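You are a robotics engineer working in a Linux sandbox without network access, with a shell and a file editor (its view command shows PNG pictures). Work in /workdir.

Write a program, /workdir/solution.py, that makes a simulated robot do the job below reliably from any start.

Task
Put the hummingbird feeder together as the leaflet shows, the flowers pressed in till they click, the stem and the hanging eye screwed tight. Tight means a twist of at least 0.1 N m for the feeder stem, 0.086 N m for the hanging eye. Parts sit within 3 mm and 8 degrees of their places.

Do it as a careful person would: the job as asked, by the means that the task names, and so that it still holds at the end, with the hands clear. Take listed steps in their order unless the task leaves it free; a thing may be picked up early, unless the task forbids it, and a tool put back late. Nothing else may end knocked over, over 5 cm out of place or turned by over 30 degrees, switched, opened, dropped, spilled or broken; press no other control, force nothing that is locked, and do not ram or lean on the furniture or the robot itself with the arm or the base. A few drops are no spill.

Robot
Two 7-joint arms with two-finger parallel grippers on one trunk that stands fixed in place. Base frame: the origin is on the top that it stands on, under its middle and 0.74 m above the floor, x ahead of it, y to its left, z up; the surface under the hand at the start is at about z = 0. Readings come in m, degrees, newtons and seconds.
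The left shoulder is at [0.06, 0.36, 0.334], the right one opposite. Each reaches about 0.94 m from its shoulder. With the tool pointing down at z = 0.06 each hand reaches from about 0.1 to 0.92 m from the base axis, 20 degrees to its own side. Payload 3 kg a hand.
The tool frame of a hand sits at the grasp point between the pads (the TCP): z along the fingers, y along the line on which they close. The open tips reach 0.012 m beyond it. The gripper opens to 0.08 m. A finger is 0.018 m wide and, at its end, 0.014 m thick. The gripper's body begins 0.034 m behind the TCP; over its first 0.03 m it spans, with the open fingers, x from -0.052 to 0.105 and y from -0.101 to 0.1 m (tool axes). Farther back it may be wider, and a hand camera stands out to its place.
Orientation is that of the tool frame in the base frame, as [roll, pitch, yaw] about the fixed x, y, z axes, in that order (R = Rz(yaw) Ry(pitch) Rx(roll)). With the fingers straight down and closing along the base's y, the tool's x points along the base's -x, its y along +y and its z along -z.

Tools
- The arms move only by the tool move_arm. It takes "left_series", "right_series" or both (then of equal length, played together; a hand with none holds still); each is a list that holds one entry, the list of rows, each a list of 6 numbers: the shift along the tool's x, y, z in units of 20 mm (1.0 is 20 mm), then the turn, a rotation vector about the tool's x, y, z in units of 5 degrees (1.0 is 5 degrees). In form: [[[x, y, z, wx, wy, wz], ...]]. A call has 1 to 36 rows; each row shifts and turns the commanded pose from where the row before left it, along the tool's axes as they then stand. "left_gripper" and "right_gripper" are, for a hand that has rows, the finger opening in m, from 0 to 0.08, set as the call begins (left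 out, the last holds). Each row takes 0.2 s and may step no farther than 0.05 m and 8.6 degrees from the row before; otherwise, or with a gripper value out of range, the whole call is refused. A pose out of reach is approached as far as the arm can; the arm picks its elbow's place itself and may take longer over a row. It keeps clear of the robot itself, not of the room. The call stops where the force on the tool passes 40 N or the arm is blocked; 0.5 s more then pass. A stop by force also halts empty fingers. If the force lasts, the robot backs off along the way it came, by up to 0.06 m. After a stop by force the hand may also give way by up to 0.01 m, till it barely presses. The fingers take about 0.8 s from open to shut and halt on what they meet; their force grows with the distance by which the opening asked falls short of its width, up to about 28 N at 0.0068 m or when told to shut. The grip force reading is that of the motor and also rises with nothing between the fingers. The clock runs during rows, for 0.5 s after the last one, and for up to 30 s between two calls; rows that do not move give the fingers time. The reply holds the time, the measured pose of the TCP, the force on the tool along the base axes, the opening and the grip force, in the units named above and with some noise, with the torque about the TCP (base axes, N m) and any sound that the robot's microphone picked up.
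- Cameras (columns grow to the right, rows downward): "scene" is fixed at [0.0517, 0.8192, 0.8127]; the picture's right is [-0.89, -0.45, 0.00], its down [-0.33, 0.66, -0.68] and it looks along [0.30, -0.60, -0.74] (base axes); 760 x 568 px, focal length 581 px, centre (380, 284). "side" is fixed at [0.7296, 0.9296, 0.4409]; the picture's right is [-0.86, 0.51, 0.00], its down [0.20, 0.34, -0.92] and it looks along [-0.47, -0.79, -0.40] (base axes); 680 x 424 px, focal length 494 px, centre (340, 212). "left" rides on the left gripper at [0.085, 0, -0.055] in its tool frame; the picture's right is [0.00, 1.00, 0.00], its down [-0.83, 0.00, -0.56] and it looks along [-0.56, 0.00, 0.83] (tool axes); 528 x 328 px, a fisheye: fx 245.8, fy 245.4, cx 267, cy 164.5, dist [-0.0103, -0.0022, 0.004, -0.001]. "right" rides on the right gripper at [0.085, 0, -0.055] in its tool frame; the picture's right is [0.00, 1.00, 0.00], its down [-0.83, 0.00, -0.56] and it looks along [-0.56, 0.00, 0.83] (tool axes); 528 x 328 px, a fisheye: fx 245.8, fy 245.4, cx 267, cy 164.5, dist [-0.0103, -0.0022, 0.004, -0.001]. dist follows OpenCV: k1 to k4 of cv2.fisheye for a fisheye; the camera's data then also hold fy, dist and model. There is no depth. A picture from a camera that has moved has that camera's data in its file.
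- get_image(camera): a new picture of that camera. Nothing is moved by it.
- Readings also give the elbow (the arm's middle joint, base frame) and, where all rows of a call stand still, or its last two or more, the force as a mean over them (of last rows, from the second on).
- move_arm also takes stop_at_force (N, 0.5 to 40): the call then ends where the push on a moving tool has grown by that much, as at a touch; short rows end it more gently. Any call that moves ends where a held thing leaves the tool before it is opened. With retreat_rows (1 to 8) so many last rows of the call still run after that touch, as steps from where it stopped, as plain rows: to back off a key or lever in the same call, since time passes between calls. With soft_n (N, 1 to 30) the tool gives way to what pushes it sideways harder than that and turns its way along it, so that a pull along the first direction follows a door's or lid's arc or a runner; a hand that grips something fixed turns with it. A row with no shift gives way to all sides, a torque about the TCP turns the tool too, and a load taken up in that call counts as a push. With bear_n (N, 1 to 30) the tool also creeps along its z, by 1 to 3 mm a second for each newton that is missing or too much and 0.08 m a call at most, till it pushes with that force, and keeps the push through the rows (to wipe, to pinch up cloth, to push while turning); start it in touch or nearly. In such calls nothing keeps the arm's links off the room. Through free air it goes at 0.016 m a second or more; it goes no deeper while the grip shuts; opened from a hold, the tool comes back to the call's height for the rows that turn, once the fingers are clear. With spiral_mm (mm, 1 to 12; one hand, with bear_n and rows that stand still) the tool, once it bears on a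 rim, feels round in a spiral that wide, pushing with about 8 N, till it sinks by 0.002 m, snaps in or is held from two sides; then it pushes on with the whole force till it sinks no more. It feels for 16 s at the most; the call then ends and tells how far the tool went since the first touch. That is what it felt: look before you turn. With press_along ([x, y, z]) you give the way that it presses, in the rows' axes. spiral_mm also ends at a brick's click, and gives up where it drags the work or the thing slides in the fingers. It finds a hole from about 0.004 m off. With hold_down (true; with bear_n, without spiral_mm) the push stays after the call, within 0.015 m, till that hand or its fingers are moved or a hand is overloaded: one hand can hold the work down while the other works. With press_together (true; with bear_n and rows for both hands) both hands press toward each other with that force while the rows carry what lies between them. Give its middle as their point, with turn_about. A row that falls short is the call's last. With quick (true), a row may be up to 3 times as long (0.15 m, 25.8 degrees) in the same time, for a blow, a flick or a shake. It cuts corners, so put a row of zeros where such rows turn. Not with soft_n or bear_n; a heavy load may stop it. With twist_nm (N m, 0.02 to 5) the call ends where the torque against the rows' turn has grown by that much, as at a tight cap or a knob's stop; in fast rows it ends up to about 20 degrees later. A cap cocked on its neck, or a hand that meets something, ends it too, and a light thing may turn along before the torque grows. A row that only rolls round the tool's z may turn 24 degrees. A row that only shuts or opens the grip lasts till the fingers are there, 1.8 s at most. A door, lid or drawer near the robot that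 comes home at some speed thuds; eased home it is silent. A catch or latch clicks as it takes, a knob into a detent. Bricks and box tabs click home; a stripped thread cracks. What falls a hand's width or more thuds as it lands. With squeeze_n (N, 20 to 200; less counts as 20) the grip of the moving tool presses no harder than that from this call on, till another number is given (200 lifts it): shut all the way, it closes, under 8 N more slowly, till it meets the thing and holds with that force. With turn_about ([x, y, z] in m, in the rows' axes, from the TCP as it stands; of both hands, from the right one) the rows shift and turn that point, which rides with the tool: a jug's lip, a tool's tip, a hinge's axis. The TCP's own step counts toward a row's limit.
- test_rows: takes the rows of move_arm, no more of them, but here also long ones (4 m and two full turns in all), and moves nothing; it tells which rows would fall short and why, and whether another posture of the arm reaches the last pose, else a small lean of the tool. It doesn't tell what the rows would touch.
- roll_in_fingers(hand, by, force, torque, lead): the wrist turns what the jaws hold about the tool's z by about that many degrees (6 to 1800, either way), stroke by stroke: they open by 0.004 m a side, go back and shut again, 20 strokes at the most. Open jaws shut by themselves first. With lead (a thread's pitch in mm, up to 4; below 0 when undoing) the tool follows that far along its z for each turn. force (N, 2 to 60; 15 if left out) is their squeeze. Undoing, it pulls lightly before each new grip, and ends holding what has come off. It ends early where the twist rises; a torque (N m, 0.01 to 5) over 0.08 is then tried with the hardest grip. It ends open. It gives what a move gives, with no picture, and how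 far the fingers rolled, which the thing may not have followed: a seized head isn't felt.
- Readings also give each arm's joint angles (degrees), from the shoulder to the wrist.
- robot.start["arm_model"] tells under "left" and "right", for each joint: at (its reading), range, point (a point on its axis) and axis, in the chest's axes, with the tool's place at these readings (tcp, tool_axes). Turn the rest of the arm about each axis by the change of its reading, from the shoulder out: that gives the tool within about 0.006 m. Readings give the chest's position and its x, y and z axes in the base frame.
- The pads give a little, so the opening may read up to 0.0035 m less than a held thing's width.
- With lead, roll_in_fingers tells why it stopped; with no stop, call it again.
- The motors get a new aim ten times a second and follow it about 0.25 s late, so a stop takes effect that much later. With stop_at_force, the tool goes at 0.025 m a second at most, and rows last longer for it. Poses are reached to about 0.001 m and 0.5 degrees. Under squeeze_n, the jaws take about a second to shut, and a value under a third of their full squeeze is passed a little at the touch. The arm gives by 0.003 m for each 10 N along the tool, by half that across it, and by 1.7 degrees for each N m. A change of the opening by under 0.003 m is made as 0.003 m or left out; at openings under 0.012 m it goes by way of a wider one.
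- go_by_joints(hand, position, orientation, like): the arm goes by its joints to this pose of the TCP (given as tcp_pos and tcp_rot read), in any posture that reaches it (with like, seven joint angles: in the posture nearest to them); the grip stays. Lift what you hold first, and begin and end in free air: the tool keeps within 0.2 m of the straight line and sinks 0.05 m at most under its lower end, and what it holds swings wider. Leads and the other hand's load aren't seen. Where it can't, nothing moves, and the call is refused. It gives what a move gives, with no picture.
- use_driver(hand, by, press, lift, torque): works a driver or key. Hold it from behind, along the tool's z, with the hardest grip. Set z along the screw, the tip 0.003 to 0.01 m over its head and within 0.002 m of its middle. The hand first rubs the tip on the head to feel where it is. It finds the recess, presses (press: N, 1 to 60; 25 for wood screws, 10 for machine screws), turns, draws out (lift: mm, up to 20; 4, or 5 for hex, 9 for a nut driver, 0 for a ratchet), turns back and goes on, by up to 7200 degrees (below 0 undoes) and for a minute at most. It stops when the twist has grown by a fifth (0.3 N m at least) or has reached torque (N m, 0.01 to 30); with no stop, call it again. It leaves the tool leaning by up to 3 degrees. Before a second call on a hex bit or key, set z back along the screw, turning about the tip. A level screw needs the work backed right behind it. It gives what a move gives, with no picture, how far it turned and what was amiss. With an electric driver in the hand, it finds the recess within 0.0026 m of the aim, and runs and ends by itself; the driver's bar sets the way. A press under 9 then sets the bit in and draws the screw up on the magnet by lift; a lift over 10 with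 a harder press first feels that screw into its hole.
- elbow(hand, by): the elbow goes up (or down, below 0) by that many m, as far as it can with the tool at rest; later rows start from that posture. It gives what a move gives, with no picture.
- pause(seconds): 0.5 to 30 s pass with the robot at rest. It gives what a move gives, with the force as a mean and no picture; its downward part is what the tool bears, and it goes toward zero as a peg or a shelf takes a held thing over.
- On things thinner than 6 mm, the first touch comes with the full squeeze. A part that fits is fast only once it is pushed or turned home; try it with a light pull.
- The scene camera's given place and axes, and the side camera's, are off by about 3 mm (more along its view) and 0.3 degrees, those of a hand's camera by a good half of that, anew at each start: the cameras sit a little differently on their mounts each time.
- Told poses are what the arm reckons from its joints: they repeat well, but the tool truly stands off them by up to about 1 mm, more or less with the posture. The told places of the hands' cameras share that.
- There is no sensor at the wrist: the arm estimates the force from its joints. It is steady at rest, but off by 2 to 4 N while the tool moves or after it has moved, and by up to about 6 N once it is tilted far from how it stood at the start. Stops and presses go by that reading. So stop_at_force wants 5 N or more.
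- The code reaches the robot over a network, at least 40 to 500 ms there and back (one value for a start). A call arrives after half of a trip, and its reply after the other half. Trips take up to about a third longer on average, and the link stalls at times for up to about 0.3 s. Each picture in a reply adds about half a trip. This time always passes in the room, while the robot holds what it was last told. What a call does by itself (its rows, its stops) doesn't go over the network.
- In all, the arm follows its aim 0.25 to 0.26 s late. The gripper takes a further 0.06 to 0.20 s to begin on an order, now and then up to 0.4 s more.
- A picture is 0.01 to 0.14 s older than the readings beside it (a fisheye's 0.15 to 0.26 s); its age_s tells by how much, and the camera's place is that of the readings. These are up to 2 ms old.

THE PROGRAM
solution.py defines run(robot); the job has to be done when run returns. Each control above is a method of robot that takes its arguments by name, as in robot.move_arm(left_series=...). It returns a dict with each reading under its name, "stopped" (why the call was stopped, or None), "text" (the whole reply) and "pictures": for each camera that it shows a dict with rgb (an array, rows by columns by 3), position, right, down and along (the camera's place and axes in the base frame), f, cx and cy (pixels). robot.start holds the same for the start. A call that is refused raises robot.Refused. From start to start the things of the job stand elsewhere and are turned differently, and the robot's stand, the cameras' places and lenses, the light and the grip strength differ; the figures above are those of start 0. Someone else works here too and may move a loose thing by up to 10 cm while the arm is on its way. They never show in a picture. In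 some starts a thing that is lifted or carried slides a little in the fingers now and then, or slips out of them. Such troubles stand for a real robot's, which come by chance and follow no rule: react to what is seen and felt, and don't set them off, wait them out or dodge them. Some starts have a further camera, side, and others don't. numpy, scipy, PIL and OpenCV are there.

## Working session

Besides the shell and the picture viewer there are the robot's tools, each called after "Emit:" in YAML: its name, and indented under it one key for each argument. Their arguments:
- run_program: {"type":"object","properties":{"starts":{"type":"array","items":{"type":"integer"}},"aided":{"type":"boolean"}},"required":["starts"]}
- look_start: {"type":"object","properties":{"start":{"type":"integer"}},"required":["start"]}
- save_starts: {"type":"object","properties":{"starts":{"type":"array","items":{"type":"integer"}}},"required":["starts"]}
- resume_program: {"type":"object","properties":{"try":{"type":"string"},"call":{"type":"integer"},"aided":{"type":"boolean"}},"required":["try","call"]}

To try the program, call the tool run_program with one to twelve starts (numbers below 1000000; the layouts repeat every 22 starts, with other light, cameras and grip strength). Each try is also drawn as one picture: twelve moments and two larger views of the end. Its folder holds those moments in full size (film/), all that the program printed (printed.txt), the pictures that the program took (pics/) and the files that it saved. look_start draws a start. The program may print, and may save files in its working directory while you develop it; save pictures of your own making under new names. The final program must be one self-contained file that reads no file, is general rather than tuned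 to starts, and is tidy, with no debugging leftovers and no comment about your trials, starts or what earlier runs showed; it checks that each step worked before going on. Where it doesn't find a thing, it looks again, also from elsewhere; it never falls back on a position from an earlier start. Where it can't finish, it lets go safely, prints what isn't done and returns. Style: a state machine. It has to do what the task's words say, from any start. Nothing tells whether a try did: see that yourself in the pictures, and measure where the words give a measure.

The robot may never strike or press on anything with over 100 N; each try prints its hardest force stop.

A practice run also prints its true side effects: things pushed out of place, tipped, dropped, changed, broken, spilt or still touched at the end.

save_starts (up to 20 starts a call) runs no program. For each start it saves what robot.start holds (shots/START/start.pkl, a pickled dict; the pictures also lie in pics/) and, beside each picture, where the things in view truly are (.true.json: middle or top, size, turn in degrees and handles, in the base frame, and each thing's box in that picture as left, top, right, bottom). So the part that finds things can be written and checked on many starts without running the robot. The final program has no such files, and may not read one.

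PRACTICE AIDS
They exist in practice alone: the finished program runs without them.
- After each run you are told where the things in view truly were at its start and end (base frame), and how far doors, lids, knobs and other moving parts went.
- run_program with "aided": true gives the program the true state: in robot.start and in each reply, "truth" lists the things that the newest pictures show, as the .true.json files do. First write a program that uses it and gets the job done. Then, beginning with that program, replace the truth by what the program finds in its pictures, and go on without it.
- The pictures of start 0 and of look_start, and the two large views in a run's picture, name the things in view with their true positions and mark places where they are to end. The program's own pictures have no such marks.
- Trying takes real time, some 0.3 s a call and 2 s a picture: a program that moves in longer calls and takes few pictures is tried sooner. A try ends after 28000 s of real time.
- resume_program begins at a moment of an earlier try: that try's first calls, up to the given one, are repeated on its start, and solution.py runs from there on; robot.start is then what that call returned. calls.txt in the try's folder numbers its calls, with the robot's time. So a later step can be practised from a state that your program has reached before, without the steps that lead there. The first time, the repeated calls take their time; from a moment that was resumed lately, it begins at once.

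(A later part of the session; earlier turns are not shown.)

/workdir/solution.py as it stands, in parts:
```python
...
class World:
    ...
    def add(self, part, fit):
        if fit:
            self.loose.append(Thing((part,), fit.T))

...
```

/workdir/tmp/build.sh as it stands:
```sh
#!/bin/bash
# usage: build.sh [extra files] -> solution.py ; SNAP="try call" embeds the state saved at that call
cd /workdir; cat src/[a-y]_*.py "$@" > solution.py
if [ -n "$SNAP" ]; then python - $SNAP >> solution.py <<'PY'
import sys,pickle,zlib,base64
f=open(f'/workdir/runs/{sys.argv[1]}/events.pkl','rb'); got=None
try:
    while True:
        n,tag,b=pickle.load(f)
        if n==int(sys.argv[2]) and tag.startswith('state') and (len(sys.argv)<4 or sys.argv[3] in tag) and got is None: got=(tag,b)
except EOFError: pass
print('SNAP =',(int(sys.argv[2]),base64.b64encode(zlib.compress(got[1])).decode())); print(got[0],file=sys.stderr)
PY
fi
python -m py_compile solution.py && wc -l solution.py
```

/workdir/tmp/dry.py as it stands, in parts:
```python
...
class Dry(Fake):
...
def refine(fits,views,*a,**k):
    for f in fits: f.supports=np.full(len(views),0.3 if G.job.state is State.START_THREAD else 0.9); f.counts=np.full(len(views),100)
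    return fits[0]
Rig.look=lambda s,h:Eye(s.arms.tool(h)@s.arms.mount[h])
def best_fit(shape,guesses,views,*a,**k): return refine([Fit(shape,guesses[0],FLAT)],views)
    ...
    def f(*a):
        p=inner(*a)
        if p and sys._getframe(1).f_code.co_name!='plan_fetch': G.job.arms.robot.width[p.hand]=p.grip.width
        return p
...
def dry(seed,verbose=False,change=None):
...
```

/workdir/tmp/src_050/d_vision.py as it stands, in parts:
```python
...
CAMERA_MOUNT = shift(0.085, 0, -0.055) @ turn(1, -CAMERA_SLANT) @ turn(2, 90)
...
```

```bash
cd /workdir; cat src/k_arms.py; cat tmp/fake.py; cat tmp/worlds.py; grep -n "def calibrate_camera" -A22 src/*.py
```

```text
# --------------------------------------------------------------------------------------------
# The robot's controls, in poses
# --------------------------------------------------------------------------------------------

class Arms:
    """Sends moves and keeps the newest readings."""

    def __init__(self, robot):
        self.robot, self.reply = robot, robot.start
        self.readings = dict(robot.start)
        self.aim = {hand: self.tool(hand) for hand in HANDS}
        self.resting, self.clicks = True, 0
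        self.mount = {hand: calibrate_camera(robot.start["pictures"][hand], self.opening(hand))
                      for hand in HANDS}

    def call(self, control, **arguments):
        try:
            self.reply = getattr(self.robot, control)(**arguments)
        except self.robot.Refused as refusal:
            raise Setback(f"{control} was refused: {refusal}") from None
        self.readings.update(self.reply)
        self.resting = control in ("pause", "get_image")
        self.clicks += any(sound in self.reply.get("heard", "") for sound in ("snap", "click"))
        return self.reply

    def tool(self, hand):
        R = Rotation.from_euler("xyz", self.readings[hand + "_tcp_rot"], degrees=True).as_matrix()
        return pose(self.readings[hand + "_tcp_pos"], R)

    def joints(self, hand):
        return np.array(self.readings[hand + "_joint angles"], float)

    def opening(self, hand):
        return float(np.clip(self.readings[hand + "_finger_gap"], 0, WIDE_OPEN))

    def series(self, hand, poses):
        rows = []
        for A, B in zip([self.aim[hand]] + poses, poses):
            D = inv(A) @ B
            rows.append([*(D[:3, 3] / 0.02), *(np.degrees(rotvec(D[:3, :3])) / 5)])
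        return {hand + "_series": [np.round(rows, 5).tolist()]}

    def play(self, hand, poses, opening=None, **options):
        """Takes the tool through these poses; tells whether the move ran to its end."""
        if opening is not None:
            options[hand + "_gripper"] = float(np.clip(opening, 0, WIDE_OPEN))
        reply = self.call("move_arm", **self.series(hand, poses), **options)
        short = reply["stopped"] or "out of reach" in reply["text"]
        self.aim[hand] = self.tool(hand) if short else poses[-1]
        return not short

    def line(self, hand, T, step=0.03, **options):
        distance = gap_between(self.aim[hand], T)[0]
        return self.play(hand, between(self.aim[hand], T, max(step, distance / 30)), **options)

    def grip(self, hand, opening):
        self.play(hand, [self.aim[hand]], opening)

    def shut(self, hand, squeeze=FULL_SQUEEZE):
        self.play(hand, [self.aim[hand]], 0.0, squeeze_n=squeeze)

    def relax(self, hand):
        """Takes back whatever the tool presses with."""
        self.line(hand, self.tool(hand))

    def press(self, hand, depth):
        """Aims straight down, that far below where the tool stands."""
        aim = self.aim[hand]
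        self.line(hand, moved(aim, UP * (self.tool(hand)[2, 3] - depth - aim[2, 3])), step=1.5 * MM)

    def wrist_room(self, hand, way):
        """By how many degrees the tool can still roll about its z, forward (1) or back (-1)."""
        low, high = JOINT_RANGE[6] + (14, -14)
        now = self.joints(hand)[6]
        return max(high - now if (way > 0) == (hand == "right") else now - low, 1.0)

    def wind(self, hand, axis, degrees, pitch=0.0, step=15):
        """Turns the tool clockwise about the vertical through this point, sinking with the pitch,
        and keeps off where the arm would fall short; tells by how many degrees it got."""
        start = self.aim[hand]
        angles = np.linspace(0, degrees, int(abs(degrees) / step) + 2)[1:]
        poses = [moved(wound(start, axis, a), -UP * pitch * a / 360) for a in angles]
        verdict = self.call("test_rows", **self.series(hand, poses))["text"]
        short = re.search(r"fall short: row (\d+)", verdict)
        self.play(hand, poses[:max(int(short[1]) - 2, 0)] or [start] if short else poses)
        got = heading(start[:, 1]) - heading(self.aim[hand][:, 1])
        return degrees / 2 + wrap(got - degrees / 2)

    def swing(self, hand, joints):
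        """Goes to this posture by the joints; tells whether the robot agreed to."""
        T = tool_pose(hand, joints)
        try:
            reply = self.call("go_by_joints", hand=hand, position=T[:3, 3].tolist(),
                              orientation=np.array(roll_pitch_yaw(T)).tolist(),
                              like=np.asarray(joints).tolist())
        except Setback:
            return False
        self.aim[hand] = self.tool(hand) if reply["stopped"] else T
        return True

    def pause(self, seconds=0.5):
        self.call("pause", seconds=seconds)

    def picture(self, hand):
        if not self.resting:
            self.pause()
        return self.call("get_image", camera=hand)["pictures"][hand]
class Fake:
    """kinematics-only stand-in for the robot"""
    class Refused(Exception): pass
    def __init__(s,readings):
        s.q={h:np.array(readings[h+'_joint angles'],float) for h in HANDS}; s.gap={h:readings[h+'_finger_gap'] for h in HANDS}; s.t=0; s.pic=start(0)['pictures']; s.width={h:0 for h in HANDS}
    def reply(s,**k):
        r=dict(t=s.t,stopped=None,text='',pictures={},**k)
        for h in HANDS:
            T=tool_pose(h,s.q[h]); r.update({h+'_tcp_pos':T[:3,3].tolist(),h+'_tcp_rot':roll_pitch_yaw(T),h+'_ft_force':[0,0,0],h+'_wrist_torque':[0,0,0],h+'_finger_gap':s.gap[h],h+'_gripper_force':0,h+'_joint angles':s.q[h].tolist()})
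        return r
    def pause(s,seconds): s.t+=seconds; return s.reply()
    def get_image(s,camera): return dict(pictures=s.pic)
    def go_by_joints(s,hand,position,orientation,like): s.t+=0.8+np.abs(s.q[hand]-like).max()/40; s.q[hand]=np.array(like); return s.reply()
    def move_arm(s,**k):
        for h in HANDS:
            if h+'_series' in k:
                T=tool_pose(h,s.q[h]); P=[]; rows=k[h+'_series'][0]; assert len(rows)<=36
                for r in rows:
                    r=np.array(r); T=T@nudge(np.r_[r[:3]*0.02,np.radians(r[3:]*5)]); P.append(T)
                tr=follow(h,s.q[h],P); s.t+=0.5+0.2*len(rows)
                if tr is None: print('FAKE: cannot follow',h,s.q[h].round())
                else: s.q[h]=tr[-1]
                if h+'_gripper' in k: s.gap[h]=max(k[h+'_gripper'],s.width[h])
        return s.reply()
def faked(job):
    job.arms.robot=Fake(job.arms.readings); Arms.call=_call; return job
KIND=dict(perch=PERCHES,flower=FLOWERS,eye=EYES,cover=COVERS,guard=GUARDS,bead=BEADS,moat=MOATS,stem=STEMS)
BB=dict(perch=(13.4,0,17.9),flower=(0,0,12),eye=(0,0,19.3),cover=(0,0,11),guard=(0,0,24),bead=(0,0,9),moat=(0,0,15),stem=(0,0,75))
def truths(n):
    T={}
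    for m in (n,n+22):
        for f in glob.glob(f'/workdir/shots/{m}/pics/*.true.json'):
            for t in json.load(open(f))['things']:
                if not any(u['name']==t['name'] and np.linalg.norm(np.subtract(u['centre'],t['centre']))<0.01 for u in T.values()): T[len(T)]=t
    return list(T.values())
def world(n,seed=0):
    w=World(); rs=np.random.default_rng(seed); ts=truths(n); by={t['name'].split()[-1]:t for t in ts}
    flat=lambda t:pose([*t['centre'][:2],0])@turn(2,t['yaw'])
    w.basin=flat(by['basin']); w.block=flat(by['stem'])@shift(0.037,-0.073)@turn(2,90)
    if 'leaflet' in by: w.leaflet=flat(by['leaflet'])@turn(2,90)@shift(-0.0965)
    else: w.leaflet=pose([0.67-0.0965+(0.09 if n==14 else 0),by['stem']['centre'][1]+0.23,0])
    ys=[t['centre'][1] for t in ts if t['name'].split()[-1] in KIND]; mid=(min(ys)+max(ys))/2; w.ends=(min(mid-0.64,-0.46),max(mid+0.64,0.45))
    for t in ts:
        k=t['name'].split()[-1]; a=t['tilt']
        if k not in KIND: continue
        R=np.eye(4)
        if k=='perch': R=turn(1,36) if a==36 else turn(1,-25)@turn(0,90) if a==90 else turn(1,23)@turn(0,180) if a==157 else turn(1,-a)
        if k=='eye': R=turn(0,90)
        c=np.array(t['centre'])
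        if k=='flower' and a>4:
            R=turn(2,rs.uniform(0,360))@turn(1,a)
            if a<90:
                u=(inv(w.block)@[*c,1])[:2]; d=np.abs(u)-(0.1,0.14); v=np.zeros(3); v[np.argmax(d)]=-np.sign(u[np.argmax(d)]); R=turn(2,heading(w.block[:3,:3]@v)-t['yaw'])@turn(1,a)
        T=pose(c)@turn(2,t['yaw'])@R@pose(-np.array(BB[k])*MM)
        w.loose.append(Thing((KIND[k],),w.rested(KIND[k],T)))
    return w
def job_for(n,seed=0):
    j=faked(state('010_start4',25,'choose')); j.world=j.rig.world=world(n,seed); j.rig.shunned={h:[] for h in HANDS}; j.rig.failed_grips=[]; j.rig.layings=[]; j.arms.clicks=0
    for h in HANDS: j.arms.robot.q[h]=j.rig.parking[h].joints.copy()
    j.arms.pause(); j.arms.aim={h:j.arms.tool(h) for h in HANDS}
    return j
COL=dict(red=(220,40,40),yellow=(240,220,40),brass=(190,140,40),teal=(40,180,200),green=(40,140,70),pale=(215,215,215),dark=(70,70,70))
def topview(bodies,c,half=0.16,size=300,text='',side=None):
    im=np.full((size,size,3),120,np.uint8)
    items=sorted(((apply(T,s.corners),shape.cue) for shape,T in bodies for s in shape.bodies),key=lambda p:p[0][:,2].max())
    for p,cue in items:
        uv=np.c_[-(p[:,1]-c[1]),-(p[:,0]-c[0])]*size/(2*half)+size/2
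        h=cv2.convexHull((uv*16).astype(np.int32)); cv2.fillConvexPoly(im,h,COL[cue],cv2.LINE_AA,4); cv2.polylines(im,[h],True,(0,0,0),1,cv2.LINE_AA,4)
    cv2.putText(im,text,(2,12),0,0.45,(0,0,255),1); return im
src/d_vision.py:262:def calibrate_camera(picture, opening):
src/d_vision.py-263-    """The camera's pose in the tool frame, from a picture of the fingers."""
src/d_vision.py-264-    view, pads = View(picture, CAMERA_MOUNT), Pads(opening)
src/d_vision.py-265-    fits = [Fit(pads, np.eye(4), (2, 2, 2, 0.15, 0.15, 0.15)) for _ in range(9)]
src/d_vision.py-266-    for fit, (up, across) in zip(fits, product((-3, 0, 3), repeat=2)):
src/d_vision.py-267-        fit.T = pose(apply(CAMERA_MOUNT, np.array([across, up, 0]) * MM) - CAMERA_MOUNT[:3, 3])
src/d_vision.py-268-        refine([fit], [view])
src/d_vision.py-269-    return inv(max(fits, key=lambda fit: fit.support).T) @ CAMERA_MOUNT
```

```bash
cd /workdir; export OMP_NUM_THREADS=1 OPENBLAS_NUM_THREADS=1; cat tmp/lib.py | head -40; grep -n "class Fit" -A40 src/d_vision.py
python - <<'E'
s=open('tmp/dry.py').read()
s=s.replace("Rig.look=lambda","calibrate_camera=lambda *a:CAMERA_MOUNT\nRig.look=lambda")
open('tmp/dry.py','w').write(s)
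E
timeout 500 python tmp/dry.py 0 0 v 2>&1 | tail -60
```

```text
import glob,pickle,time,sys,json
for _f in sorted(glob.glob('/workdir/src/[a-y]_*.py')): exec(compile(open(_f).read(),_f,'exec'))
from PIL import Image
np.set_printoptions(precision=3,suppress=True,linewidth=200)
def save(rows,name='/workdir/tmp/v.png'):
    R=[]
    for r in rows:
        h=max(i.shape[0] for i in r); R.append(np.hstack([np.pad(i,((0,h-i.shape[0]),(0,2),(0,0))) for i in r]))
    w=max(r.shape[1] for r in R)
    Image.fromarray(np.vstack([np.pad(r,((0,2),(0,w-r.shape[1]),(0,0))) for r in R])).save(name)
def grid(ims,cols,name='/workdir/tmp/v.png'): save([ims[i:i+cols] for i in range(0,len(ims),cols)],name)
def overlay(view,shape,T,size=300,half=None,blockers=(),text='',cue=None):
    rows=contour_rows(shape,T,view,blockers,2)
    c=view.project(apply(T,shape.middle))
    uv=view.project(rows[:,:3])
    if half is None: half=max(np.abs(uv-c).max()+6,12) if len(uv) else 60
    s=size/(2*half); M=np.array([[s,0,size/2-s*c[0]],[0,s,size/2-s*c[1]]])
    src=(255*(view.rgb/255)**0.8) if cue is None else np.dstack([view.cue(cue)*255]*3)
    im=cv2.warpAffine(src.astype(np.uint8),M,(size,size),flags=cv2.INTER_CUBIC)
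    for p,r in zip(uv,rows):
        q=(M@[*p,1]*16).round().astype(int)
        cv2.circle(im,tuple(q),14,(0,255,0) if r[7]>0.3 and abs(r[6])<1 else (0,80,255),-1,cv2.LINE_AA,4)
    cv2.putText(im,text,(2,12),0,0.42,(255,255,255),1)
    return im
def start(n): return pickle.load(open(f'/workdir/shots/{n}/start.pkl','rb'))
def data(name): 
    D=pickle.load(open(f'/workdir/runs/{name}/shots.pkl','rb')); return D

def mkview(s):
    h=s['hand'];o=HANDS[h=='left'];T=s['pose'][h]
    bl=[(PALM_BODY,T)]+[(FINGER_SHADOW,T@F) for F in finger_poses(s['gap'][h])]+hand_shapes(s['pose'][o],s['gap'][o])+FIXTURES
    return View(s['pic'],T@s['mount'],bl,np.concatenate([robot_balls(k,s['q'][k],0.08)[0] for k in HANDS]))
exec(open('/workdir/tmp/z_dev.py').read())
def events(name):
    f=open(f'/workdir/runs/{name}/events.pkl','rb'); E=[]
    try:
        while True: E.append(pickle.load(f))
    except EOFError: return E
def state(name,n,tag='state'):
    return loads(next(b for k,t,b in events(name) if k==n and tag in t and t.startswith('state')))
154:class Fit:
155-    """A shape, a guess at its pose, and how well the pictures bear it out. The pose is expected
156-    within sigma of the first guess: mm along, then degrees about, the given axes."""
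157-
158-    def __init__(self, shape, T, sigma=(20, 20, 20, 40, 40, 40), axes=np.eye(3), pivot=None):
159-        self.shape, self.T, self.guess = shape, T, T
160-        self.pivot = shape.middle if pivot is None else pivot
161-        self.stiffness = np.kron(np.eye(2), axes.T) / np.concatenate(
162-            [np.multiply(sigma[:3], MM), np.radians(sigma[3:])])[:, None]
163-        self.support, self.supports, self.counts = 0.0, [], []
164-        self.score, self.purities = -np.inf, []
165-
166-    def merit(self):
167-        return self.support * np.sum(self.counts)
168-
169-    def drift(self):
170-        return np.concatenate([apply(self.T, self.pivot) - apply(self.guess, self.pivot),
171-                               rotvec(self.T[:3, :3] @ self.guess[:3, :3].T)])
172-
173-    def advance(self, step):
174-        pivot = apply(self.T, self.pivot)
175-        self.T = pose(pivot) @ nudge(step) @ pose(-pivot) @ self.T
176-
177-
178-def contour_rows(shape, T, view, blockers, reach):
179-    """Every visible contour point as a row: the point, its outward direction, the offset, weight
180-    and scale of its edge, and whether it belongs to a hole."""
181-    rows = [np.zeros((0, 10))]
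182-    for cue, points, outward in shape.contours(apply(inv(T), view.eye)):
183-        points, outward = apply(T, points), outward @ T[:3, :3].T
184-        seen = view.seen(points, blockers)
185-        if seen.any():
186-            points, outward = points[seen], outward[seen]
187-            rows.append(np.column_stack([points, outward,
188-                                         *measure_edges(view, cue, points, outward, reach),
189-                                         np.full(len(points), cue == "dark")]))
190-    return np.concatenate(rows)
191-
192-
193-def refine(fits, views, blockers=(), reaches=(7, 7, 5, 3, 3, 2, 2), slack=0.5):
194-    """Moves the poses till their contours lie on the edges in the pictures. The poses hold for
101 screw -> TIGHTEN left 
102 tighten -> CHECK_SCREW left 
103 check_screw SETBACK the feeder stem is not seen to be down on its seat 
104 recover -> SURVEY left 
105 survey -> CHOOSE left 
106 choose -> SCREW left 
107 screw -> TIGHTEN left 
108 tighten -> CHECK_SCREW left 
109 check_screw SETBACK the feeder stem is not seen to be down on its seat 
110 recover -> SURVEY left 
111 survey -> CHOOSE left 
112 choose -> SCREW left 
113 screw -> TIGHTEN left 
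114 tighten -> CHECK_SCREW left 
115 check_screw SETBACK the feeder stem is not seen to be down on its seat 
116 recover -> SURVEY left 
117 survey -> CHOOSE left 
118 choose -> SCREW left 
119 screw -> TIGHTEN left 
120 tighten -> CHECK_SCREW left 
121 check_screw SETBACK the feeder stem is not seen to be down on its seat 
122 recover -> SURVEY left 
123 survey -> CHOOSE left 
124 choose -> SCREW left 
125 screw -> TIGHTEN left 
126 tighten -> CHECK_SCREW left 
127 check_screw SETBACK the feeder stem is not seen to be down on its seat 
128 recover -> SURVEY left 
129 survey -> CHOOSE left 
130 choose -> SCREW left 
131 screw -> TIGHTEN left 
132 tighten -> CHECK_SCREW left 
133 check_screw SETBACK the feeder stem is not seen to be down on its seat 
134 recover -> SURVEY left 
135 survey -> CHOOSE left 
136 choose -> SCREW left 
137 screw -> TIGHTEN left 
138 tighten -> CHECK_SCREW left 
139 check_screw SETBACK the feeder stem is not seen to be down on its seat 
140 recover -> SURVEY left 
141 survey -> CHOOSE left 
142 choose -> SCREW left 
143 screw -> TIGHTEN left 
144 tighten -> CHECK_SCREW left 
145 check_screw SETBACK the feeder stem is not seen to be down on its seat 
146 recover -> SURVEY left 
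147 survey -> CHOOSE left 
148 choose -> SCREW left 
149 screw -> TIGHTEN left 
150 tighten -> CHECK_SCREW left 
151 check_screw SETBACK the feeder stem is not seen to be down on its seat 
152 recover -> SURVEY left 
Not done: 1 x feeder stem
Not done: 1 x rain guard
Not done: 1 x bead
Not done: 1 x ant moat
Not done: 1 x hanging eye
The last setback: the feeder stem is not seen to be down on its seat
153 finish -> DONE left 
0 L14 dy+0.04 FAIL feeder stem [] cpu 66 {'put_down': 1, 'recover': 12} {'check_screw:the feeder stem is not seen to be down on its seat': 12}
```

```bash
cd /workdir; export OMP_NUM_THREADS=1 OPENBLAS_NUM_THREADS=1
python - <<'E'
s=open('tmp/dry.py').read()
s=s.replace("f.counts=np.full(len(views),100)","f.counts=np.full(len(views),100); f.support=f.supports.mean()")
open('tmp/dry.py','w').write(s)
E
timeout 560 python tmp/dry.py 0 4 2>&1 | tail -60
```

```text
0 L14 dy+0.04 OK cpu 73 {'put_down': 3} {}
1 L5 dy-0.19 OK cpu 94 {'put_down': 2, 'make_room': 2, 'rake': 1} {}
2 L18 dy+0.13 OK cpu 54 {'put_down': 3} {}
3 L1 dy-0.03 OK cpu 77 {'slide_feeder': 3, 'put_down': 4} {}
4 L20 dy-0.05 OK cpu 61 {'slide_feeder': 3, 'put_down': 2} {}
```

```bash
cd /workdir; export OMP_NUM_THREADS=1 OPENBLAS_NUM_THREADS=1
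nohup python tmp/dry.py 5 70 > tmp/dry_a.txt 2>&1 &
tmp/build.sh; cmp solution.py tmp/final_after_050.py && echo same
awk 'length>102' solution.py | wc -l
python - <<'E'
import ast,re,collections
s=open('/workdir/solution.py').read(); t=ast.parse(s)
names=set()
for n in ast.walk(t):
    if isinstance(n,(ast.FunctionDef,ast.ClassDef)): names.add(n.name)
for n in t.body:
    if isinstance(n,ast.Assign):
        for x in ast.walk(n):
            if isinstance(x,ast.Name) and isinstance(x.ctx,ast.Store): names.add(x.id)
    if isinstance(n,(ast.Import,ast.ImportFrom)):
        for a in n.names: names.add(a.asname or a.name)
c=collections.Counter(re.findall(r'\w+',s))
print([n for n in names if c[n]<2])
E
grep -n "open(\|pickle\|truth\|print(" solution.py
```

```text
3176 solution.py
same
0
['screw', 'recover', 'align', 'hand_over', 'finish', 'check_screw', 'make_room', 'check', 'start_thread', 'fetch', 'slide_feeder', 'review', 'inspect', 'choose']
3157:            print(f"Not done: {len(step.places) - self.world.count(step.part)} x {step.part.name}")
3159:            print(f"The last setback: {self.setback}")
```

Emit:
run_program:
  starts: [441,442,443,444,445,446,447,448,449,450,451,453]
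  aided: false

```text
start 441: the program ran to its end; ended at 1370 s after 1050 calls; force stops 1, the hardest at 40 N; side effects: none; picture: runs/051_start441/film.png
truly, at the start (base frame, m): feeder basin middle [0.218, 0.169, 0.032], turned 160.0 degrees; feeder cover middle [0.262, 0.422, 0.011], turned -103.0 degrees; perch middle [0.136, -0.143, 0.009], turned 68.0 degrees; perch middle [0.415, 0.073, 0.009], turned -25.0 degrees; perch middle [0.529, -0.064, 0.009], turned -34.0 degrees; perch middle [0.474, -0.225, 0.009], turned -43.0 degrees; rain guard middle [0.46, 0.408, 0.024], turned -94.0 degrees; bead middle [0.63, 0.6, 0.009], turned -91.0 degrees; ant moat middle [0.261, 0.612, 0.015], turned 23.0 degrees; feeding flower middle [0.477, 0.18, 0.012], turned 70.0 degrees; feeding flower middle [0.332, 0.002, 0.012], turned 172.0 degrees; feeding flower middle [0.167, -0.036, 0.012], turned -15.0 degrees; feeding flower middle [0.188, -0.291, 0.012], turned -136.0 degrees; feeder stem middle [0.408, -0.118, 0.081], turned -90.0 degrees; hanging eye middle [0.452, 0.529, 0.012], turned -127.0 degrees; leaflet middle [0.667, 0.103, 0.133], turned -93.0 degrees
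truly, at the end (base frame, m): feeder basin middle [0.255, 0.152, 0.032], turned 160.0 degrees; feeder cover middle [0.255, 0.153, 0.045], turned -20.0 degrees; perch middle [0.352, 0.118, 0.028], turned -20.0 degrees; perch middle [0.22, 0.055, 0.028], turned -110.0 degrees; perch middle [0.29, 0.25, 0.028], turned 70.0 degrees; perch middle [0.157, 0.187, 0.028], turned 160.0 degrees; rain guard middle [0.254, 0.153, 0.126], turned -141.0 degrees; bead middle [0.254, 0.152, 0.159], turned -67.0 degrees; ant moat middle [0.254, 0.152, 0.183], turned -69.0 degrees; feeding flower middle [0.272, 0.203, 0.044], turned 99.0 degrees; feeding flower middle [0.304, 0.135, 0.044], turned -130.0 degrees; feeding flower middle [0.237, 0.103, 0.044], turned -40.0 degrees; feeding flower middle [0.205, 0.171, 0.044], turned -170.0 degrees; feeder stem middle [0.255, 0.152, 0.131], turned 40.0 degrees; hanging eye middle [0.255, 0.152, 0.218], turned -148.0 degrees

start 442: the program ran to its end; ended at 1627 s after 970 calls; force stops 0; side effects: none; picture: runs/051_start442/film.png
truly, at the start (base frame, m): feeder basin middle [0.347, 0.003, 0.032], turned -99.0 degrees; feeder cover middle [0.131, 0.155, 0.011], turned -86.0 degrees; perch middle [0.338, -0.213, 0.026], turned -90.0 degrees; perch middle [0.335, -0.499, 0.009], turned -25.0 degrees; perch middle [0.506, -0.23, 0.009], turned 101.0 degrees; perch middle [0.511, -0.135, 0.009], turned -99.0 degrees; rain guard middle [0.363, 0.229, 0.024], turned -61.0 degrees; bead middle [0.343, 0.372, 0.009], turned -159.0 degrees; ant moat middle [0.363, 0.49, 0.015], turned -167.0 degrees; feeding flower middle [0.192, -0.121, 0.012], turned 140.0 degrees; feeding flower middle [0.477, -0.321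, 0.012], turned 42.0 degrees; feeding flower middle [0.235, -0.476, 0.012], turned 117.0 degrees; feeding flower middle [0.171, -0.212, 0.012], turned -86.0 degrees; feeder stem middle [0.408, -0.268, 0.081], turned -90.0 degrees; hanging eye middle [0.478, 0.404, 0.012], turned 70.0 degrees; leaflet middle [0.682, 0.052, 0.133], turned -90.0 degrees
truly, at the end (base frame, m): feeder basin middle [0.354, 0.013, 0.032], turned -99.0 degrees; feeder cover middle [0.353, 0.014, 0.045], turned -99.0 degrees; perch middle [0.251, 0.029, 0.028], turned 171.0 degrees; perch middle [0.456, -0.003, 0.028], turned -9.0 degrees; perch middle [0.37, 0.116, 0.028], turned 81.0 degrees; perch middle [0.338, -0.089, 0.028], turned -99.0 degrees; rain guard middle [0.353, 0.013, 0.126], turned -14.0 degrees; bead middle [0.354, 0.013, 0.159], turned -176.0 degrees; ant moat middle [0.354, 0.014, 0.183], turned -99.0 degrees; feeding flower middle [0.345, -0.039, 0.044], turned 152.0 degrees; feeding flower middle [0.301, 0.022, 0.044], turned 80.0 degrees; feeding flower middle [0.361, 0.066, 0.044], turned -149.0 degrees; feeding flower middle [0.406, 0.006, 0.044], turned -138.0 degrees; feeder stem middle [0.354, 0.013, 0.131], turned 18.0 degrees; hanging eye middle [0.354, 0.013, 0.218], turned -175.0 degrees

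start 443: the program ran to its end; ended at 1952 s after 1323 calls; force stops 6, the hardest at 45 N; side effects: none; picture: runs/051_start443/film.png
truly, at the start (base frame, m): feeder basin middle [0.329, 0.118, 0.032], turned 5.0 degrees; feeder cover middle [0.311, 0.381, 0.011], turned -158.0 degrees; perch middle [0.498, 0.114, 0.009], turned 7.0 degrees; perch middle [0.316, -0.401, 0.009], turned -80.0 degrees; perch middle [0.118, -0.16, 0.009], turned -86.0 degrees; perch middle [0.402, -0.345, 0.014], turned 152.0 degrees; rain guard middle [0.557, 0.44, 0.024], turned -86.0 degrees; bead middle [0.303, 0.633, 0.009], turned -153.0 degrees; ant moat middle [0.409, 0.634, 0.015], turned 91.0 degrees; feeding flower middle [0.466, -0.039, 0.014], turned 21.0 degrees; feeding flower middle [0.342, -0.325, 0.012], turned -81.0 degrees; feeding flower middle [0.472, -0.109, 0.012], turned 159.0 degrees; feeding flower middle [0.232, -0.255, 0.012], turned -46.0 degrees; feeder stem middle [0.425, -0.114, 0.081], turned -91.0 degrees; hanging eye middle [0.505, 0.563, 0.012], turned -30.0 degrees; leaflet middle [0.674, 0.11, 0.133], turned -90.0 degrees
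truly, at the end (base frame, m): feeder basin middle [0.325, 0.125, 0.032], turned -10.0 degrees; feeder cover middle [0.325, 0.125, 0.045], turned 170.0 degrees; perch middle [0.307, 0.023, 0.028], turned -100.0 degrees; perch middle [0.343, 0.227, 0.028], turned 80.0 degrees; perch middle [0.223, 0.142, 0.028], turned 170.0 degrees; perch middle [0.427, 0.107, 0.028], turned -10.0 degrees; rain guard middle [0.325, 0.125, 0.126], turned 166.0 degrees; bead middle [0.325, 0.126, 0.159], turned 116.0 degrees; ant moat middle [0.325, 0.126, 0.183], turned -20.0 degrees; feeding flower middle [0.378, 0.116, 0.044], turned 141.0 degrees; feeding flower middle [0.334, 0.177, 0.044], turned -69.0 degrees; feeding flower middle [0.316, 0.073, 0.044], turned -50.0 degrees; feeding flower middle [0.273, 0.134, 0.044], turned -119.0 degrees; feeder stem middle [0.325, 0.125, 0.131], turned 16.0 degrees; hanging eye middle [0.325, 0.125, 0.218], turned 174.0 degrees

start 444: the program ran to its end; ended at 1474 s after 1083 calls; force stops 0; side effects: none; picture: runs/051_start444/film.png
truly, at the start (base frame, m): feeder basin middle [0.34, 0.201, 0.032], turned -91.0 degrees; feeder cover middle [0.114, 0.521, 0.011], turned -167.0 degrees; perch middle [0.515, -0.002, 0.009], turned 67.0 degrees; perch middle [0.376, -0.284, 0.009], turned 108.0 degrees; perch middle [0.542, -0.219, 0.009], turned -48.0 degrees; perch middle [0.192, -0.082, 0.009], turned 88.0 degrees; rain guard middle [0.404, 0.436, 0.024], turned -15.0 degrees; bead middle [0.177, 0.648, 0.009], turned -60.0 degrees; ant moat middle [0.351, 0.674, 0.015], turned 59.0 degrees; feeding flower middle [0.195, -0.19, 0.012], turned -155.0 degrees; feeding flower middle [0.296, 0.054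, 0.012], turned -153.0 degrees; feeding flower middle [0.413, 0.057, 0.012], turned -141.0 degrees; feeding flower middle [0.483, -0.111, 0.012], turned -125.0 degrees; feeder stem middle [0.408, -0.068, 0.081], turned -90.0 degrees; hanging eye middle [0.484, 0.57, 0.012], turned -27.0 degrees; leaflet middle [0.675, 0.182, 0.133], turned -92.0 degrees
truly, at the end (base frame, m): feeder basin middle [0.337, 0.218, 0.032], turned -91.0 degrees; feeder cover middle [0.337, 0.219, 0.045], turned 89.0 degrees; perch middle [0.44, 0.217, 0.028], turned -1.0 degrees; perch middle [0.233, 0.219, 0.028], turned 179.0 degrees; perch middle [0.338, 0.322, 0.028], turned 90.0 degrees; perch middle [0.336, 0.114, 0.028], turned -91.0 degrees; rain guard middle [0.336, 0.219, 0.126], turned -52.0 degrees; bead middle [0.336, 0.219, 0.159], turned -165.0 degrees; ant moat middle [0.336, 0.219, 0.183], turned -26.0 degrees; feeding flower middle [0.338, 0.272, 0.044], turned -120.0 degrees; feeding flower middle [0.284, 0.219, 0.044], turned 133.0 degrees; feeding flower middle [0.39, 0.218, 0.044], turned -171.0 degrees; feeding flower middle [0.337, 0.166, 0.044], turned 100.0 degrees; feeder stem middle [0.337, 0.218, 0.131], turned 50.0 degrees; hanging eye middle [0.337, 0.218, 0.218], turned -155.0 degrees; short herb box middle [0.407, -0.887, 0.086], turned -90.0 degrees

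start 445: the program ran to its end; ended at 1543 s after 1096 calls; force stops 0; side effects: none; picture: runs/051_start445/film.png
truly, at the start (base frame, m): feeder basin middle [0.354, 0.107, 0.032], turned -174.0 degrees; feeder cover middle [0.292, 0.314, 0.011], turned 91.0 degrees; perch middle [0.338, -0.113, 0.026], turned -90.0 degrees; perch middle [0.501, -0.105, 0.009], turned -59.0 degrees; perch middle [0.417, -0.056, 0.021], turned -42.0 degrees; perch middle [0.24, -0.367, 0.009], turned -29.0 degrees; rain guard middle [0.486, 0.324, 0.024], turned -95.0 degrees; bead middle [0.513, 0.18, 0.009], turned -173.0 degrees; ant moat middle [0.533, 0.511, 0.015], turned 17.0 degrees; feeding flower middle [0.199, -0.212, 0.012], turned 119.0 degrees; feeding flower middle [0.316, -0.385, 0.012], turned 34.0 degrees; feeding flower middle [0.484, -0.203, 0.012], turned -74.0 degrees; feeding flower middle [0.217, -0.045, 0.012], turned 38.0 degrees; feeder stem middle [0.408, -0.168, 0.081], turned -90.0 degrees; hanging eye middle [0.218, 0.427, 0.012], turned -153.0 degrees; drying block middle [0.335, -0.205, 0.013], turned -90.0 degrees
truly, at the end (base frame, m): feeder basin middle [0.359, 0.113, 0.032], turned -179.0 degrees; feeder cover middle [0.359, 0.113, 0.045], turned 90.0 degrees; perch middle [0.36, 0.01, 0.028], turned -89.0 degrees; perch middle [0.255, 0.112, 0.028], turned -179.0 degrees; perch middle [0.463, 0.115, 0.028], turned 1.0 degrees; perch middle [0.357, 0.217, 0.028], turned 91.0 degrees; rain guard middle [0.359, 0.113, 0.126], turned 165.0 degrees; bead middle [0.359, 0.113, 0.159], turned -130.0 degrees; ant moat middle [0.358, 0.113, 0.183], turned -95.0 degrees; feeding flower middle [0.36, 0.166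, 0.044], turned -157.0 degrees; feeding flower middle [0.306, 0.113, 0.044], turned 129.0 degrees; feeding flower middle [0.412, 0.113, 0.044], turned 9.0 degrees; feeding flower middle [0.359, 0.06, 0.044], turned 23.0 degrees; feeder stem middle [0.359, 0.113, 0.131], turned -53.0 degrees; hanging eye middle [0.359, 0.113, 0.218], turned -169.0 degrees

start 446: the program ran to its end; ended at 1719 s after 1145 calls; force stops 0; side effects: none; picture: runs/051_start446/film.png
truly, at the start (base frame, m): feeder basin middle [0.292, 0.135, 0.032], turned 106.0 degrees; feeder cover middle [0.475, 0.651, 0.011], turned 29.0 degrees; perch middle [0.491, 0.127, 0.009], turned 127.0 degrees; perch middle [0.528, -0.177, 0.009], turned -3.0 degrees; perch middle [0.097, -0.208, 0.009], turned 57.0 degrees; perch middle [0.369, -0.29, 0.025], turned 78.0 degrees; rain guard middle [0.385, 0.403, 0.024], turned -69.0 degrees; bead middle [0.689, 0.419, 0.009], turned 174.0 degrees; ant moat middle [0.21, 0.561, 0.015], turned 123.0 degrees; feeding flower middle [0.177, -0.191, 0.012], turned 57.0 degrees; feeding flower middle [0.212, -0.077, 0.012], turned 99.0 degrees; feeding flower middle [0.166, -0.074, 0.012], turned 86.0 degrees; feeding flower middle [0.217, -0.117, 0.012], turned -42.0 degrees; feeder stem middle [0.408, -0.118, 0.081], turned -90.0 degrees; hanging eye middle [0.493, 0.273, 0.012], turned 70.0 degrees; leaflet middle [0.657, 0.072, 0.133], turned -87.0 degrees
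truly, at the end (base frame, m): feeder basin middle [0.294, 0.139, 0.032], turned 105.0 degrees; feeder cover middle [0.295, 0.138, 0.045], turned -75.0 degrees; perch middle [0.394, 0.167, 0.028], turned 15.0 degrees; perch middle [0.322, 0.039, 0.028], turned -75.0 degrees; perch middle [0.194, 0.111, 0.028], turned -165.0 degrees; perch middle [0.266, 0.238, 0.028], turned 105.0 degrees; rain guard middle [0.294, 0.138, 0.126], turned -114.0 degrees; bead middle [0.746, 0.382, 0.009], turned 170.0 degrees; ant moat middle [0.21, 0.561, 0.015], turned 123.0 degrees; feeding flower middle [0.281, 0.189, 0.044], turned 54.0 degrees; feeding flower middle [0.309, 0.087, 0.044], turned 35.0 degrees; feeding flower middle [0.346, 0.152, 0.044], turned 106.0 degrees; feeding flower middle [0.243, 0.124, 0.044], turned -73.0 degrees; feeder stem middle [0.294, 0.139, 0.131], turned 122.0 degrees; hanging eye middle [0.493, 0.273, 0.012], turned 70.0 degrees
Not done: 1 x bead
Not done: 1 x ant moat
Not done: 1 x hanging eye
The last setback: no bead is to be seen

start 447: the program ran to its end; ended at 1668 s after 970 calls; force stops 0; side effects: none; picture: runs/051_start447/film.png
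truly, at the start (base frame, m): feeder basin middle [0.325, 0.15, 0.032], turned -90.0 degrees; feeder cover middle [0.293, 0.368, 0.011], turned 82.0 degrees; perch middle [0.153, 0.049, 0.009], turned 74.0 degrees; perch middle [0.489, 0.123, 0.009], turned -132.0 degrees; perch middle [0.205, -0.298, 0.009], turned 11.0 degrees; perch middle [0.153, -0.094, 0.009], turned 162.0 degrees; rain guard middle [0.479, 0.4, 0.024], turned -97.0 degrees; bead middle [0.547, 0.528, 0.009], turned 137.0 degrees; ant moat middle [0.232, 0.591, 0.015], turned 17.0 degrees; feeding flower middle [0.174, 0.117, 0.012], turned -95.0 degrees; feeding flower middle [0.302, -0.143, 0.03], turned -87.0 degrees; feeding flower middle [0.436, -0.014, 0.012], turned -8.0 degrees; feeding flower middle [0.192, -0.201, 0.012], turned 3.0 degrees; feeder stem middle [0.445, -0.136, 0.081], turned -87.0 degrees; hanging eye middle [0.364, 0.53, 0.012], turned 175.0 degrees; leaflet middle [0.674, 0.11, 0.133], turned -90.0 degrees
truly, at the end (base frame, m): feeder basin middle [0.33, 0.155, 0.032], turned -90.0 degrees; feeder cover middle [0.33, 0.155, 0.045], turned 90.0 degrees; perch middle [0.434, 0.154, 0.028], turned 0.0 degrees; perch middle [0.33, 0.051, 0.028], turned -90.0 degrees; perch middle [0.33, 0.258, 0.028], turned 90.0 degrees; perch middle [0.226, 0.155, 0.028], turned 180.0 degrees; rain guard middle [0.33, 0.154, 0.126], turned -162.0 degrees; bead middle [0.33, 0.154, 0.159], turned 44.0 degrees; ant moat middle [0.33, 0.154, 0.183], turned -61.0 degrees; feeding flower middle [0.33, 0.102, 0.044], turned 160.0 degrees; feeding flower middle [0.33, 0.208, 0.044], turned 54.0 degrees; feeding flower middle [0.383, 0.155, 0.044], turned -29.0 degrees; feeding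 flower middle [0.277, 0.155, 0.044], turned 152.0 degrees; feeder stem middle [0.33, 0.155, 0.131], turned 28.0 degrees; hanging eye middle [0.33, 0.155, 0.218], turned -174.0 degrees

start 448: the program ran to its end; ended at 1439 s after 1057 calls; force stops 0; side effects: none; picture: runs/051_start448/film.png
truly, at the start (base frame, m): feeder basin middle [0.289, -0.047, 0.032], turned -94.0 degrees; feeder cover middle [0.119, 0.193, 0.011], turned 142.0 degrees; perch middle [0.09, -0.148, 0.009], turned 160.0 degrees; perch middle [0.477, -0.02, 0.009], turned 20.0 degrees; perch middle [0.023, -0.139, 0.009], turned 58.0 degrees; perch middle [0.503, -0.378, 0.009], turned -43.0 degrees; rain guard middle [0.371, 0.175, 0.024], turned -51.0 degrees; bead middle [0.337, 0.41, 0.009], turned 106.0 degrees; ant moat middle [0.245, 0.425, 0.015], turned -8.0 degrees; feeding flower middle [0.121, -0.065, 0.012], turned -126.0 degrees; feeding flower middle [0.397, -0.238, 0.014], turned -100.0 degrees; feeding flower middle [0.312, -0.191, 0.012], turned -179.0 degrees; feeding flower middle [0.311, -0.516, 0.012], turned 162.0 degrees; feeder stem middle [0.358, -0.318, 0.081], turned -90.0 degrees; hanging eye middle [0.418, 0.321, 0.012], turned -92.0 degrees; leaflet middle [0.633, -0.1, 0.133], turned -90.0 degrees
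truly, at the end (base frame, m): feeder basin middle [0.287, -0.054, 0.032], turned -108.0 degrees; feeder cover middle [0.287, -0.054, 0.045], turned 161.0 degrees; perch middle [0.188, -0.023, 0.028], turned 162.0 degrees; perch middle [0.386, -0.085, 0.028], turned -18.0 degrees; perch middle [0.318, 0.045, 0.028], turned 72.0 degrees; perch middle [0.256, -0.153, 0.028], turned -108.0 degrees; rain guard middle [0.287, -0.055, 0.126], turned -100.0 degrees; bead middle [0.287, -0.055, 0.159], turned 7.0 degrees; ant moat middle [0.287, -0.055, 0.183], turned 34.0 degrees; feeding flower middle [0.304, -0.004, 0.044], turned -140.0 degrees; feeding flower middle [0.337, -0.071, 0.044], turned -8.0 degrees; feeding flower middle [0.27, -0.104, 0.044], turned -159.0 degrees; feeding flower middle [0.237, -0.037, 0.044], turned -89.0 degrees; feeder stem middle [0.287, -0.054, 0.131], turned 105.0 degrees; hanging eye middle [0.287, -0.054, 0.218], turned 144.0 degrees; drying block middle [0.285, -0.355, 0.013], turned -90.0 degrees

start 449: the program ran to its end; ended at 1575 s after 1051 calls; force stops 0; side effects: none; picture: runs/051_start449/film.png
truly, at the start (base frame, m): feeder basin middle [0.327, 0.213, 0.032], turned -87.0 degrees; feeder cover middle [0.24, 0.486, 0.011], turned 105.0 degrees; perch middle [0.482, 0.029, 0.009], turned -41.0 degrees; perch middle [0.121, 0.161, 0.009], turned 128.0 degrees; perch middle [0.244, 0.068, 0.009], turned 1.0 degrees; perch middle [0.531, -0.16, 0.009], turned -127.0 degrees; rain guard middle [0.462, 0.437, 0.024], turned -90.0 degrees; bead middle [0.234, 0.632, 0.009], turned -13.0 degrees; ant moat middle [0.407, 0.572, 0.015], turned -153.0 degrees; feeding flower middle [0.179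, -0.243, 0.012], turned -114.0 degrees; feeding flower middle [0.517, 0.105, 0.012], turned -86.0 degrees; feeding flower middle [0.22, -0.145, 0.012], turned -77.0 degrees; feeding flower middle [0.28, -0.266, 0.012], turned 19.0 degrees; feeder stem middle [0.408, -0.068, 0.081], turned -90.0 degrees; hanging eye middle [0.477, 0.263, 0.012], turned 133.0 degrees; leaflet middle [0.656, 0.172, 0.133], turned -89.0 degrees
truly, at the end (base frame, m): feeder basin middle [0.329, 0.221, 0.032], turned -87.0 degrees; feeder cover middle [0.33, 0.221, 0.045], turned 3.0 degrees; perch middle [0.226, 0.215, 0.028], turned -177.0 degrees; perch middle [0.335, 0.117, 0.028], turned -87.0 degrees; perch middle [0.433, 0.226, 0.028], turned 3.0 degrees; perch middle [0.324, 0.324, 0.028], turned 93.0 degrees; rain guard middle [0.33, 0.221, 0.126], turned -165.0 degrees; bead middle [0.33, 0.221, 0.159], turned -92.0 degrees; ant moat middle [0.33, 0.221, 0.183], turned 101.0 degrees; feeding flower middle [0.383, 0.223, 0.044], turned -148.0 degrees; feeding flower middle [0.332, 0.168, 0.044], turned -56.0 degrees; feeding flower middle [0.327, 0.274, 0.044], turned -98.0 degrees; feeding flower middle [0.277, 0.218, 0.044], turned -125.0 degrees; feeder stem middle [0.329, 0.221, 0.131], turned 42.0 degrees; hanging eye middle [0.329, 0.221, 0.218], turned -160.0 degrees; short herb box middle [0.407, -0.887, 0.086], turned -90.0 degrees

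start 450: the program ran to its end; ended at 1697 s after 1222 calls; force stops 0; side effects: none; picture: runs/051_start450/film.png
truly, at the start (base frame, m): feeder basin middle [0.256, -0.116, 0.032], turned 174.0 degrees; feeder cover middle [0.164, 0.112, 0.011], turned 93.0 degrees; perch middle [0.251, -0.555, 0.009], turned -168.0 degrees; perch middle [0.529, -0.189, 0.009], turned -46.0 degrees; perch middle [0.204, -0.637, 0.009], turned -169.0 degrees; perch middle [0.194, -0.465, 0.009], turned -138.0 degrees; rain guard middle [0.542, 0.147, 0.024], turned 90.0 degrees; bead middle [0.408, 0.236, 0.009], turned -109.0 degrees; ant moat middle [0.247, 0.384, 0.015], turned -131.0 degrees; feeding flower middle [0.52, -0.109, 0.012], turned 62.0 degrees; feeding flower middle [0.431, -0.101, 0.012], turned 51.0 degrees; feeding flower middle [0.194, -0.368, 0.012], turned 60.0 degrees; feeding flower middle [0.265, -0.266, 0.012], turned 76.0 degrees; feeder stem middle [0.446, -0.37, 0.081], turned -96.0 degrees; hanging eye middle [0.47, 0.002, 0.012], turned -123.0 degrees; drying block middle [0.369, -0.399, 0.013], turned -96.0 degrees
truly, at the end (base frame, m): feeder basin middle [0.259, -0.129, 0.032], turned 174.0 degrees; feeder cover middle [0.259, -0.128, 0.045], turned 84.0 degrees; perch middle [0.156, -0.118, 0.028], turned 174.0 degrees; perch middle [0.362, -0.139, 0.028], turned -3.0 degrees; perch middle [0.249, -0.232, 0.028], turned -96.0 degrees; perch middle [0.27, -0.026, 0.028], turned 84.0 degrees; rain guard middle [0.259, -0.128, 0.126], turned 141.0 degrees; bead middle [0.259, -0.129, 0.159], turned 173.0 degrees; ant moat middle [0.259, -0.129, 0.183], turned -88.0 degrees; feeding flower middle [0.207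, -0.123, 0.044], turned 6.0 degrees; feeding flower middle [0.265, -0.076, 0.044], turned 13.0 degrees; feeding flower middle [0.254, -0.181, 0.044], turned -27.0 degrees; feeding flower middle [0.312, -0.134, 0.044], turned 45.0 degrees; feeder stem middle [0.259, -0.129, 0.131], turned 49.0 degrees; hanging eye middle [0.259, -0.129, 0.218], turned 160.0 degrees; drying block middle [0.369, -0.399, 0.013], turned -96.0 degrees

start 451: the program ran to its end; ended at 1671 s after 1074 calls; force stops 0; side effects: none; picture: runs/051_start451/film.png
truly, at the start (base frame, m): feeder basin middle [0.258, -0.216, 0.032], turned 2.0 degrees; feeder cover middle [0.182, 0.037, 0.011], turned -46.0 degrees; perch middle [0.462, -0.216, 0.009], turned 56.0 degrees; perch middle [0.239, -0.503, 0.026], turned -42.0 degrees; perch middle [0.559, -0.49, 0.009], turned 47.0 degrees; perch middle [0.474, -0.422, 0.009], turned -125.0 degrees; rain guard middle [0.428, 0.072, 0.024], turned -83.0 degrees; bead middle [0.418, -0.089, 0.009], turned 71.0 degrees; ant moat middle [0.395, 0.318, 0.015], turned 160.0 degrees; feeding flower middle [0.344, -0.672, 0.012], turned 102.0 degrees; feeding flower middle [0.482, -0.326, 0.012], turned -137.0 degrees; feeding flower middle [0.173, -0.543, 0.012], turned 168.0 degrees; feeding flower middle [0.21, -0.592, 0.012], turned -83.0 degrees; feeder stem middle [0.408, -0.468, 0.081], turned -90.0 degrees; hanging eye middle [0.435, 0.24, 0.012], turned 50.0 degrees; leaflet middle [0.674, -0.24, 0.133], turned -90.0 degrees
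truly, at the end (base frame, m): feeder basin middle [0.3, -0.179, 0.032], turned 2.0 degrees; feeder cover middle [0.3, -0.179, 0.045], turned -88.0 degrees; perch middle [0.297, -0.075, 0.028], turned 92.0 degrees; perch middle [0.404, -0.175, 0.028], turned 2.0 degrees; perch middle [0.304, -0.282, 0.028], turned -88.0 degrees; perch middle [0.197, -0.183, 0.028], turned -178.0 degrees; rain guard middle [0.3, -0.179, 0.126], turned -108.0 degrees; bead middle [0.3, -0.179, 0.159], turned 101.0 degrees; ant moat middle [0.3, -0.178, 0.183], turned 146.0 degrees; feeding flower middle [0.302, -0.232, 0.044], turned -179.0 degrees; feeding flower middle [0.353, -0.177, 0.044], turned -87.0 degrees; feeding flower middle [0.298, -0.126, 0.044], turned -99.0 degrees; feeding flower middle [0.247, -0.181, 0.044], turned -108.0 degrees; feeder stem middle [0.3, -0.179, 0.131], turned 4.0 degrees; hanging eye middle [0.3, -0.179, 0.218], turned 159.0 degrees; drying block middle [0.335, -0.505, 0.013], turned -90.0 degrees

start 453: the program ran to its end; ended at 1895 s after 1194 calls; force stops 0; side effects: none; picture: runs/051_start453/film.png
truly, at the start (base frame, m): feeder basin middle [0.212, 0.053, 0.032], turned 75.0 degrees; feeder cover middle [0.284, 0.28, 0.011], turned 177.0 degrees; perch middle [0.449, 0.026, 0.009], turned 168.0 degrees; perch middle [0.491, -0.282, 0.014], turned 133.0 degrees; perch middle [0.315, -0.452, 0.014], turned 157.0 degrees; perch middle [0.523, -0.191, 0.009], turned -54.0 degrees; rain guard middle [0.452, 0.242, 0.024], turned 91.0 degrees; bead middle [0.343, 0.517, 0.009], turned 107.0 degrees; ant moat middle [0.63, 0.365, 0.015], turned 176.0 degrees; feeding flower middle [0.397, -0.077, 0.012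], turned -15.0 degrees; feeding flower middle [0.196, -0.316, 0.012], turned 113.0 degrees; feeding flower middle [0.398, -0.022, 0.012], turned 155.0 degrees; feeding flower middle [0.473, -0.436, 0.012], turned -81.0 degrees; feeder stem middle [0.431, -0.241, 0.081], turned -86.0 degrees; hanging eye middle [0.566, 0.267, 0.012], turned -88.0 degrees; leaflet middle [0.677, 0.012, 0.133], turned -88.0 degrees
truly, at the end (base frame, m): feeder basin middle [0.22, 0.06, 0.032], turned 74.0 degrees; feeder cover middle [0.22, 0.059, 0.045], turned 74.0 degrees; perch middle [0.192, -0.04, 0.028], turned -106.0 degrees; perch middle [0.12, 0.088, 0.028], turned 164.0 degrees; perch middle [0.319, 0.032, 0.028], turned -16.0 degrees; perch middle [0.248, 0.159, 0.028], turned 74.0 degrees; rain guard middle [0.22, 0.06, 0.126], turned 124.0 degrees; bead middle [0.22, 0.059, 0.159], turned 49.0 degrees; ant moat middle [0.22, 0.06, 0.183], turned 141.0 degrees; feeding flower middle [0.271, 0.045, 0.044], turned -28.0 degrees; feeding flower middle [0.169, 0.074, 0.044], turned 93.0 degrees; feeding flower middle [0.206, 0.009, 0.044], turned 142.0 degrees; feeding flower middle [0.235, 0.11, 0.044], turned 4.0 degrees; feeder stem middle [0.22, 0.06, 0.131], turned 12.0 degrees; hanging eye middle [0.22, 0.06, 0.218], turned -137.0 degrees
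```

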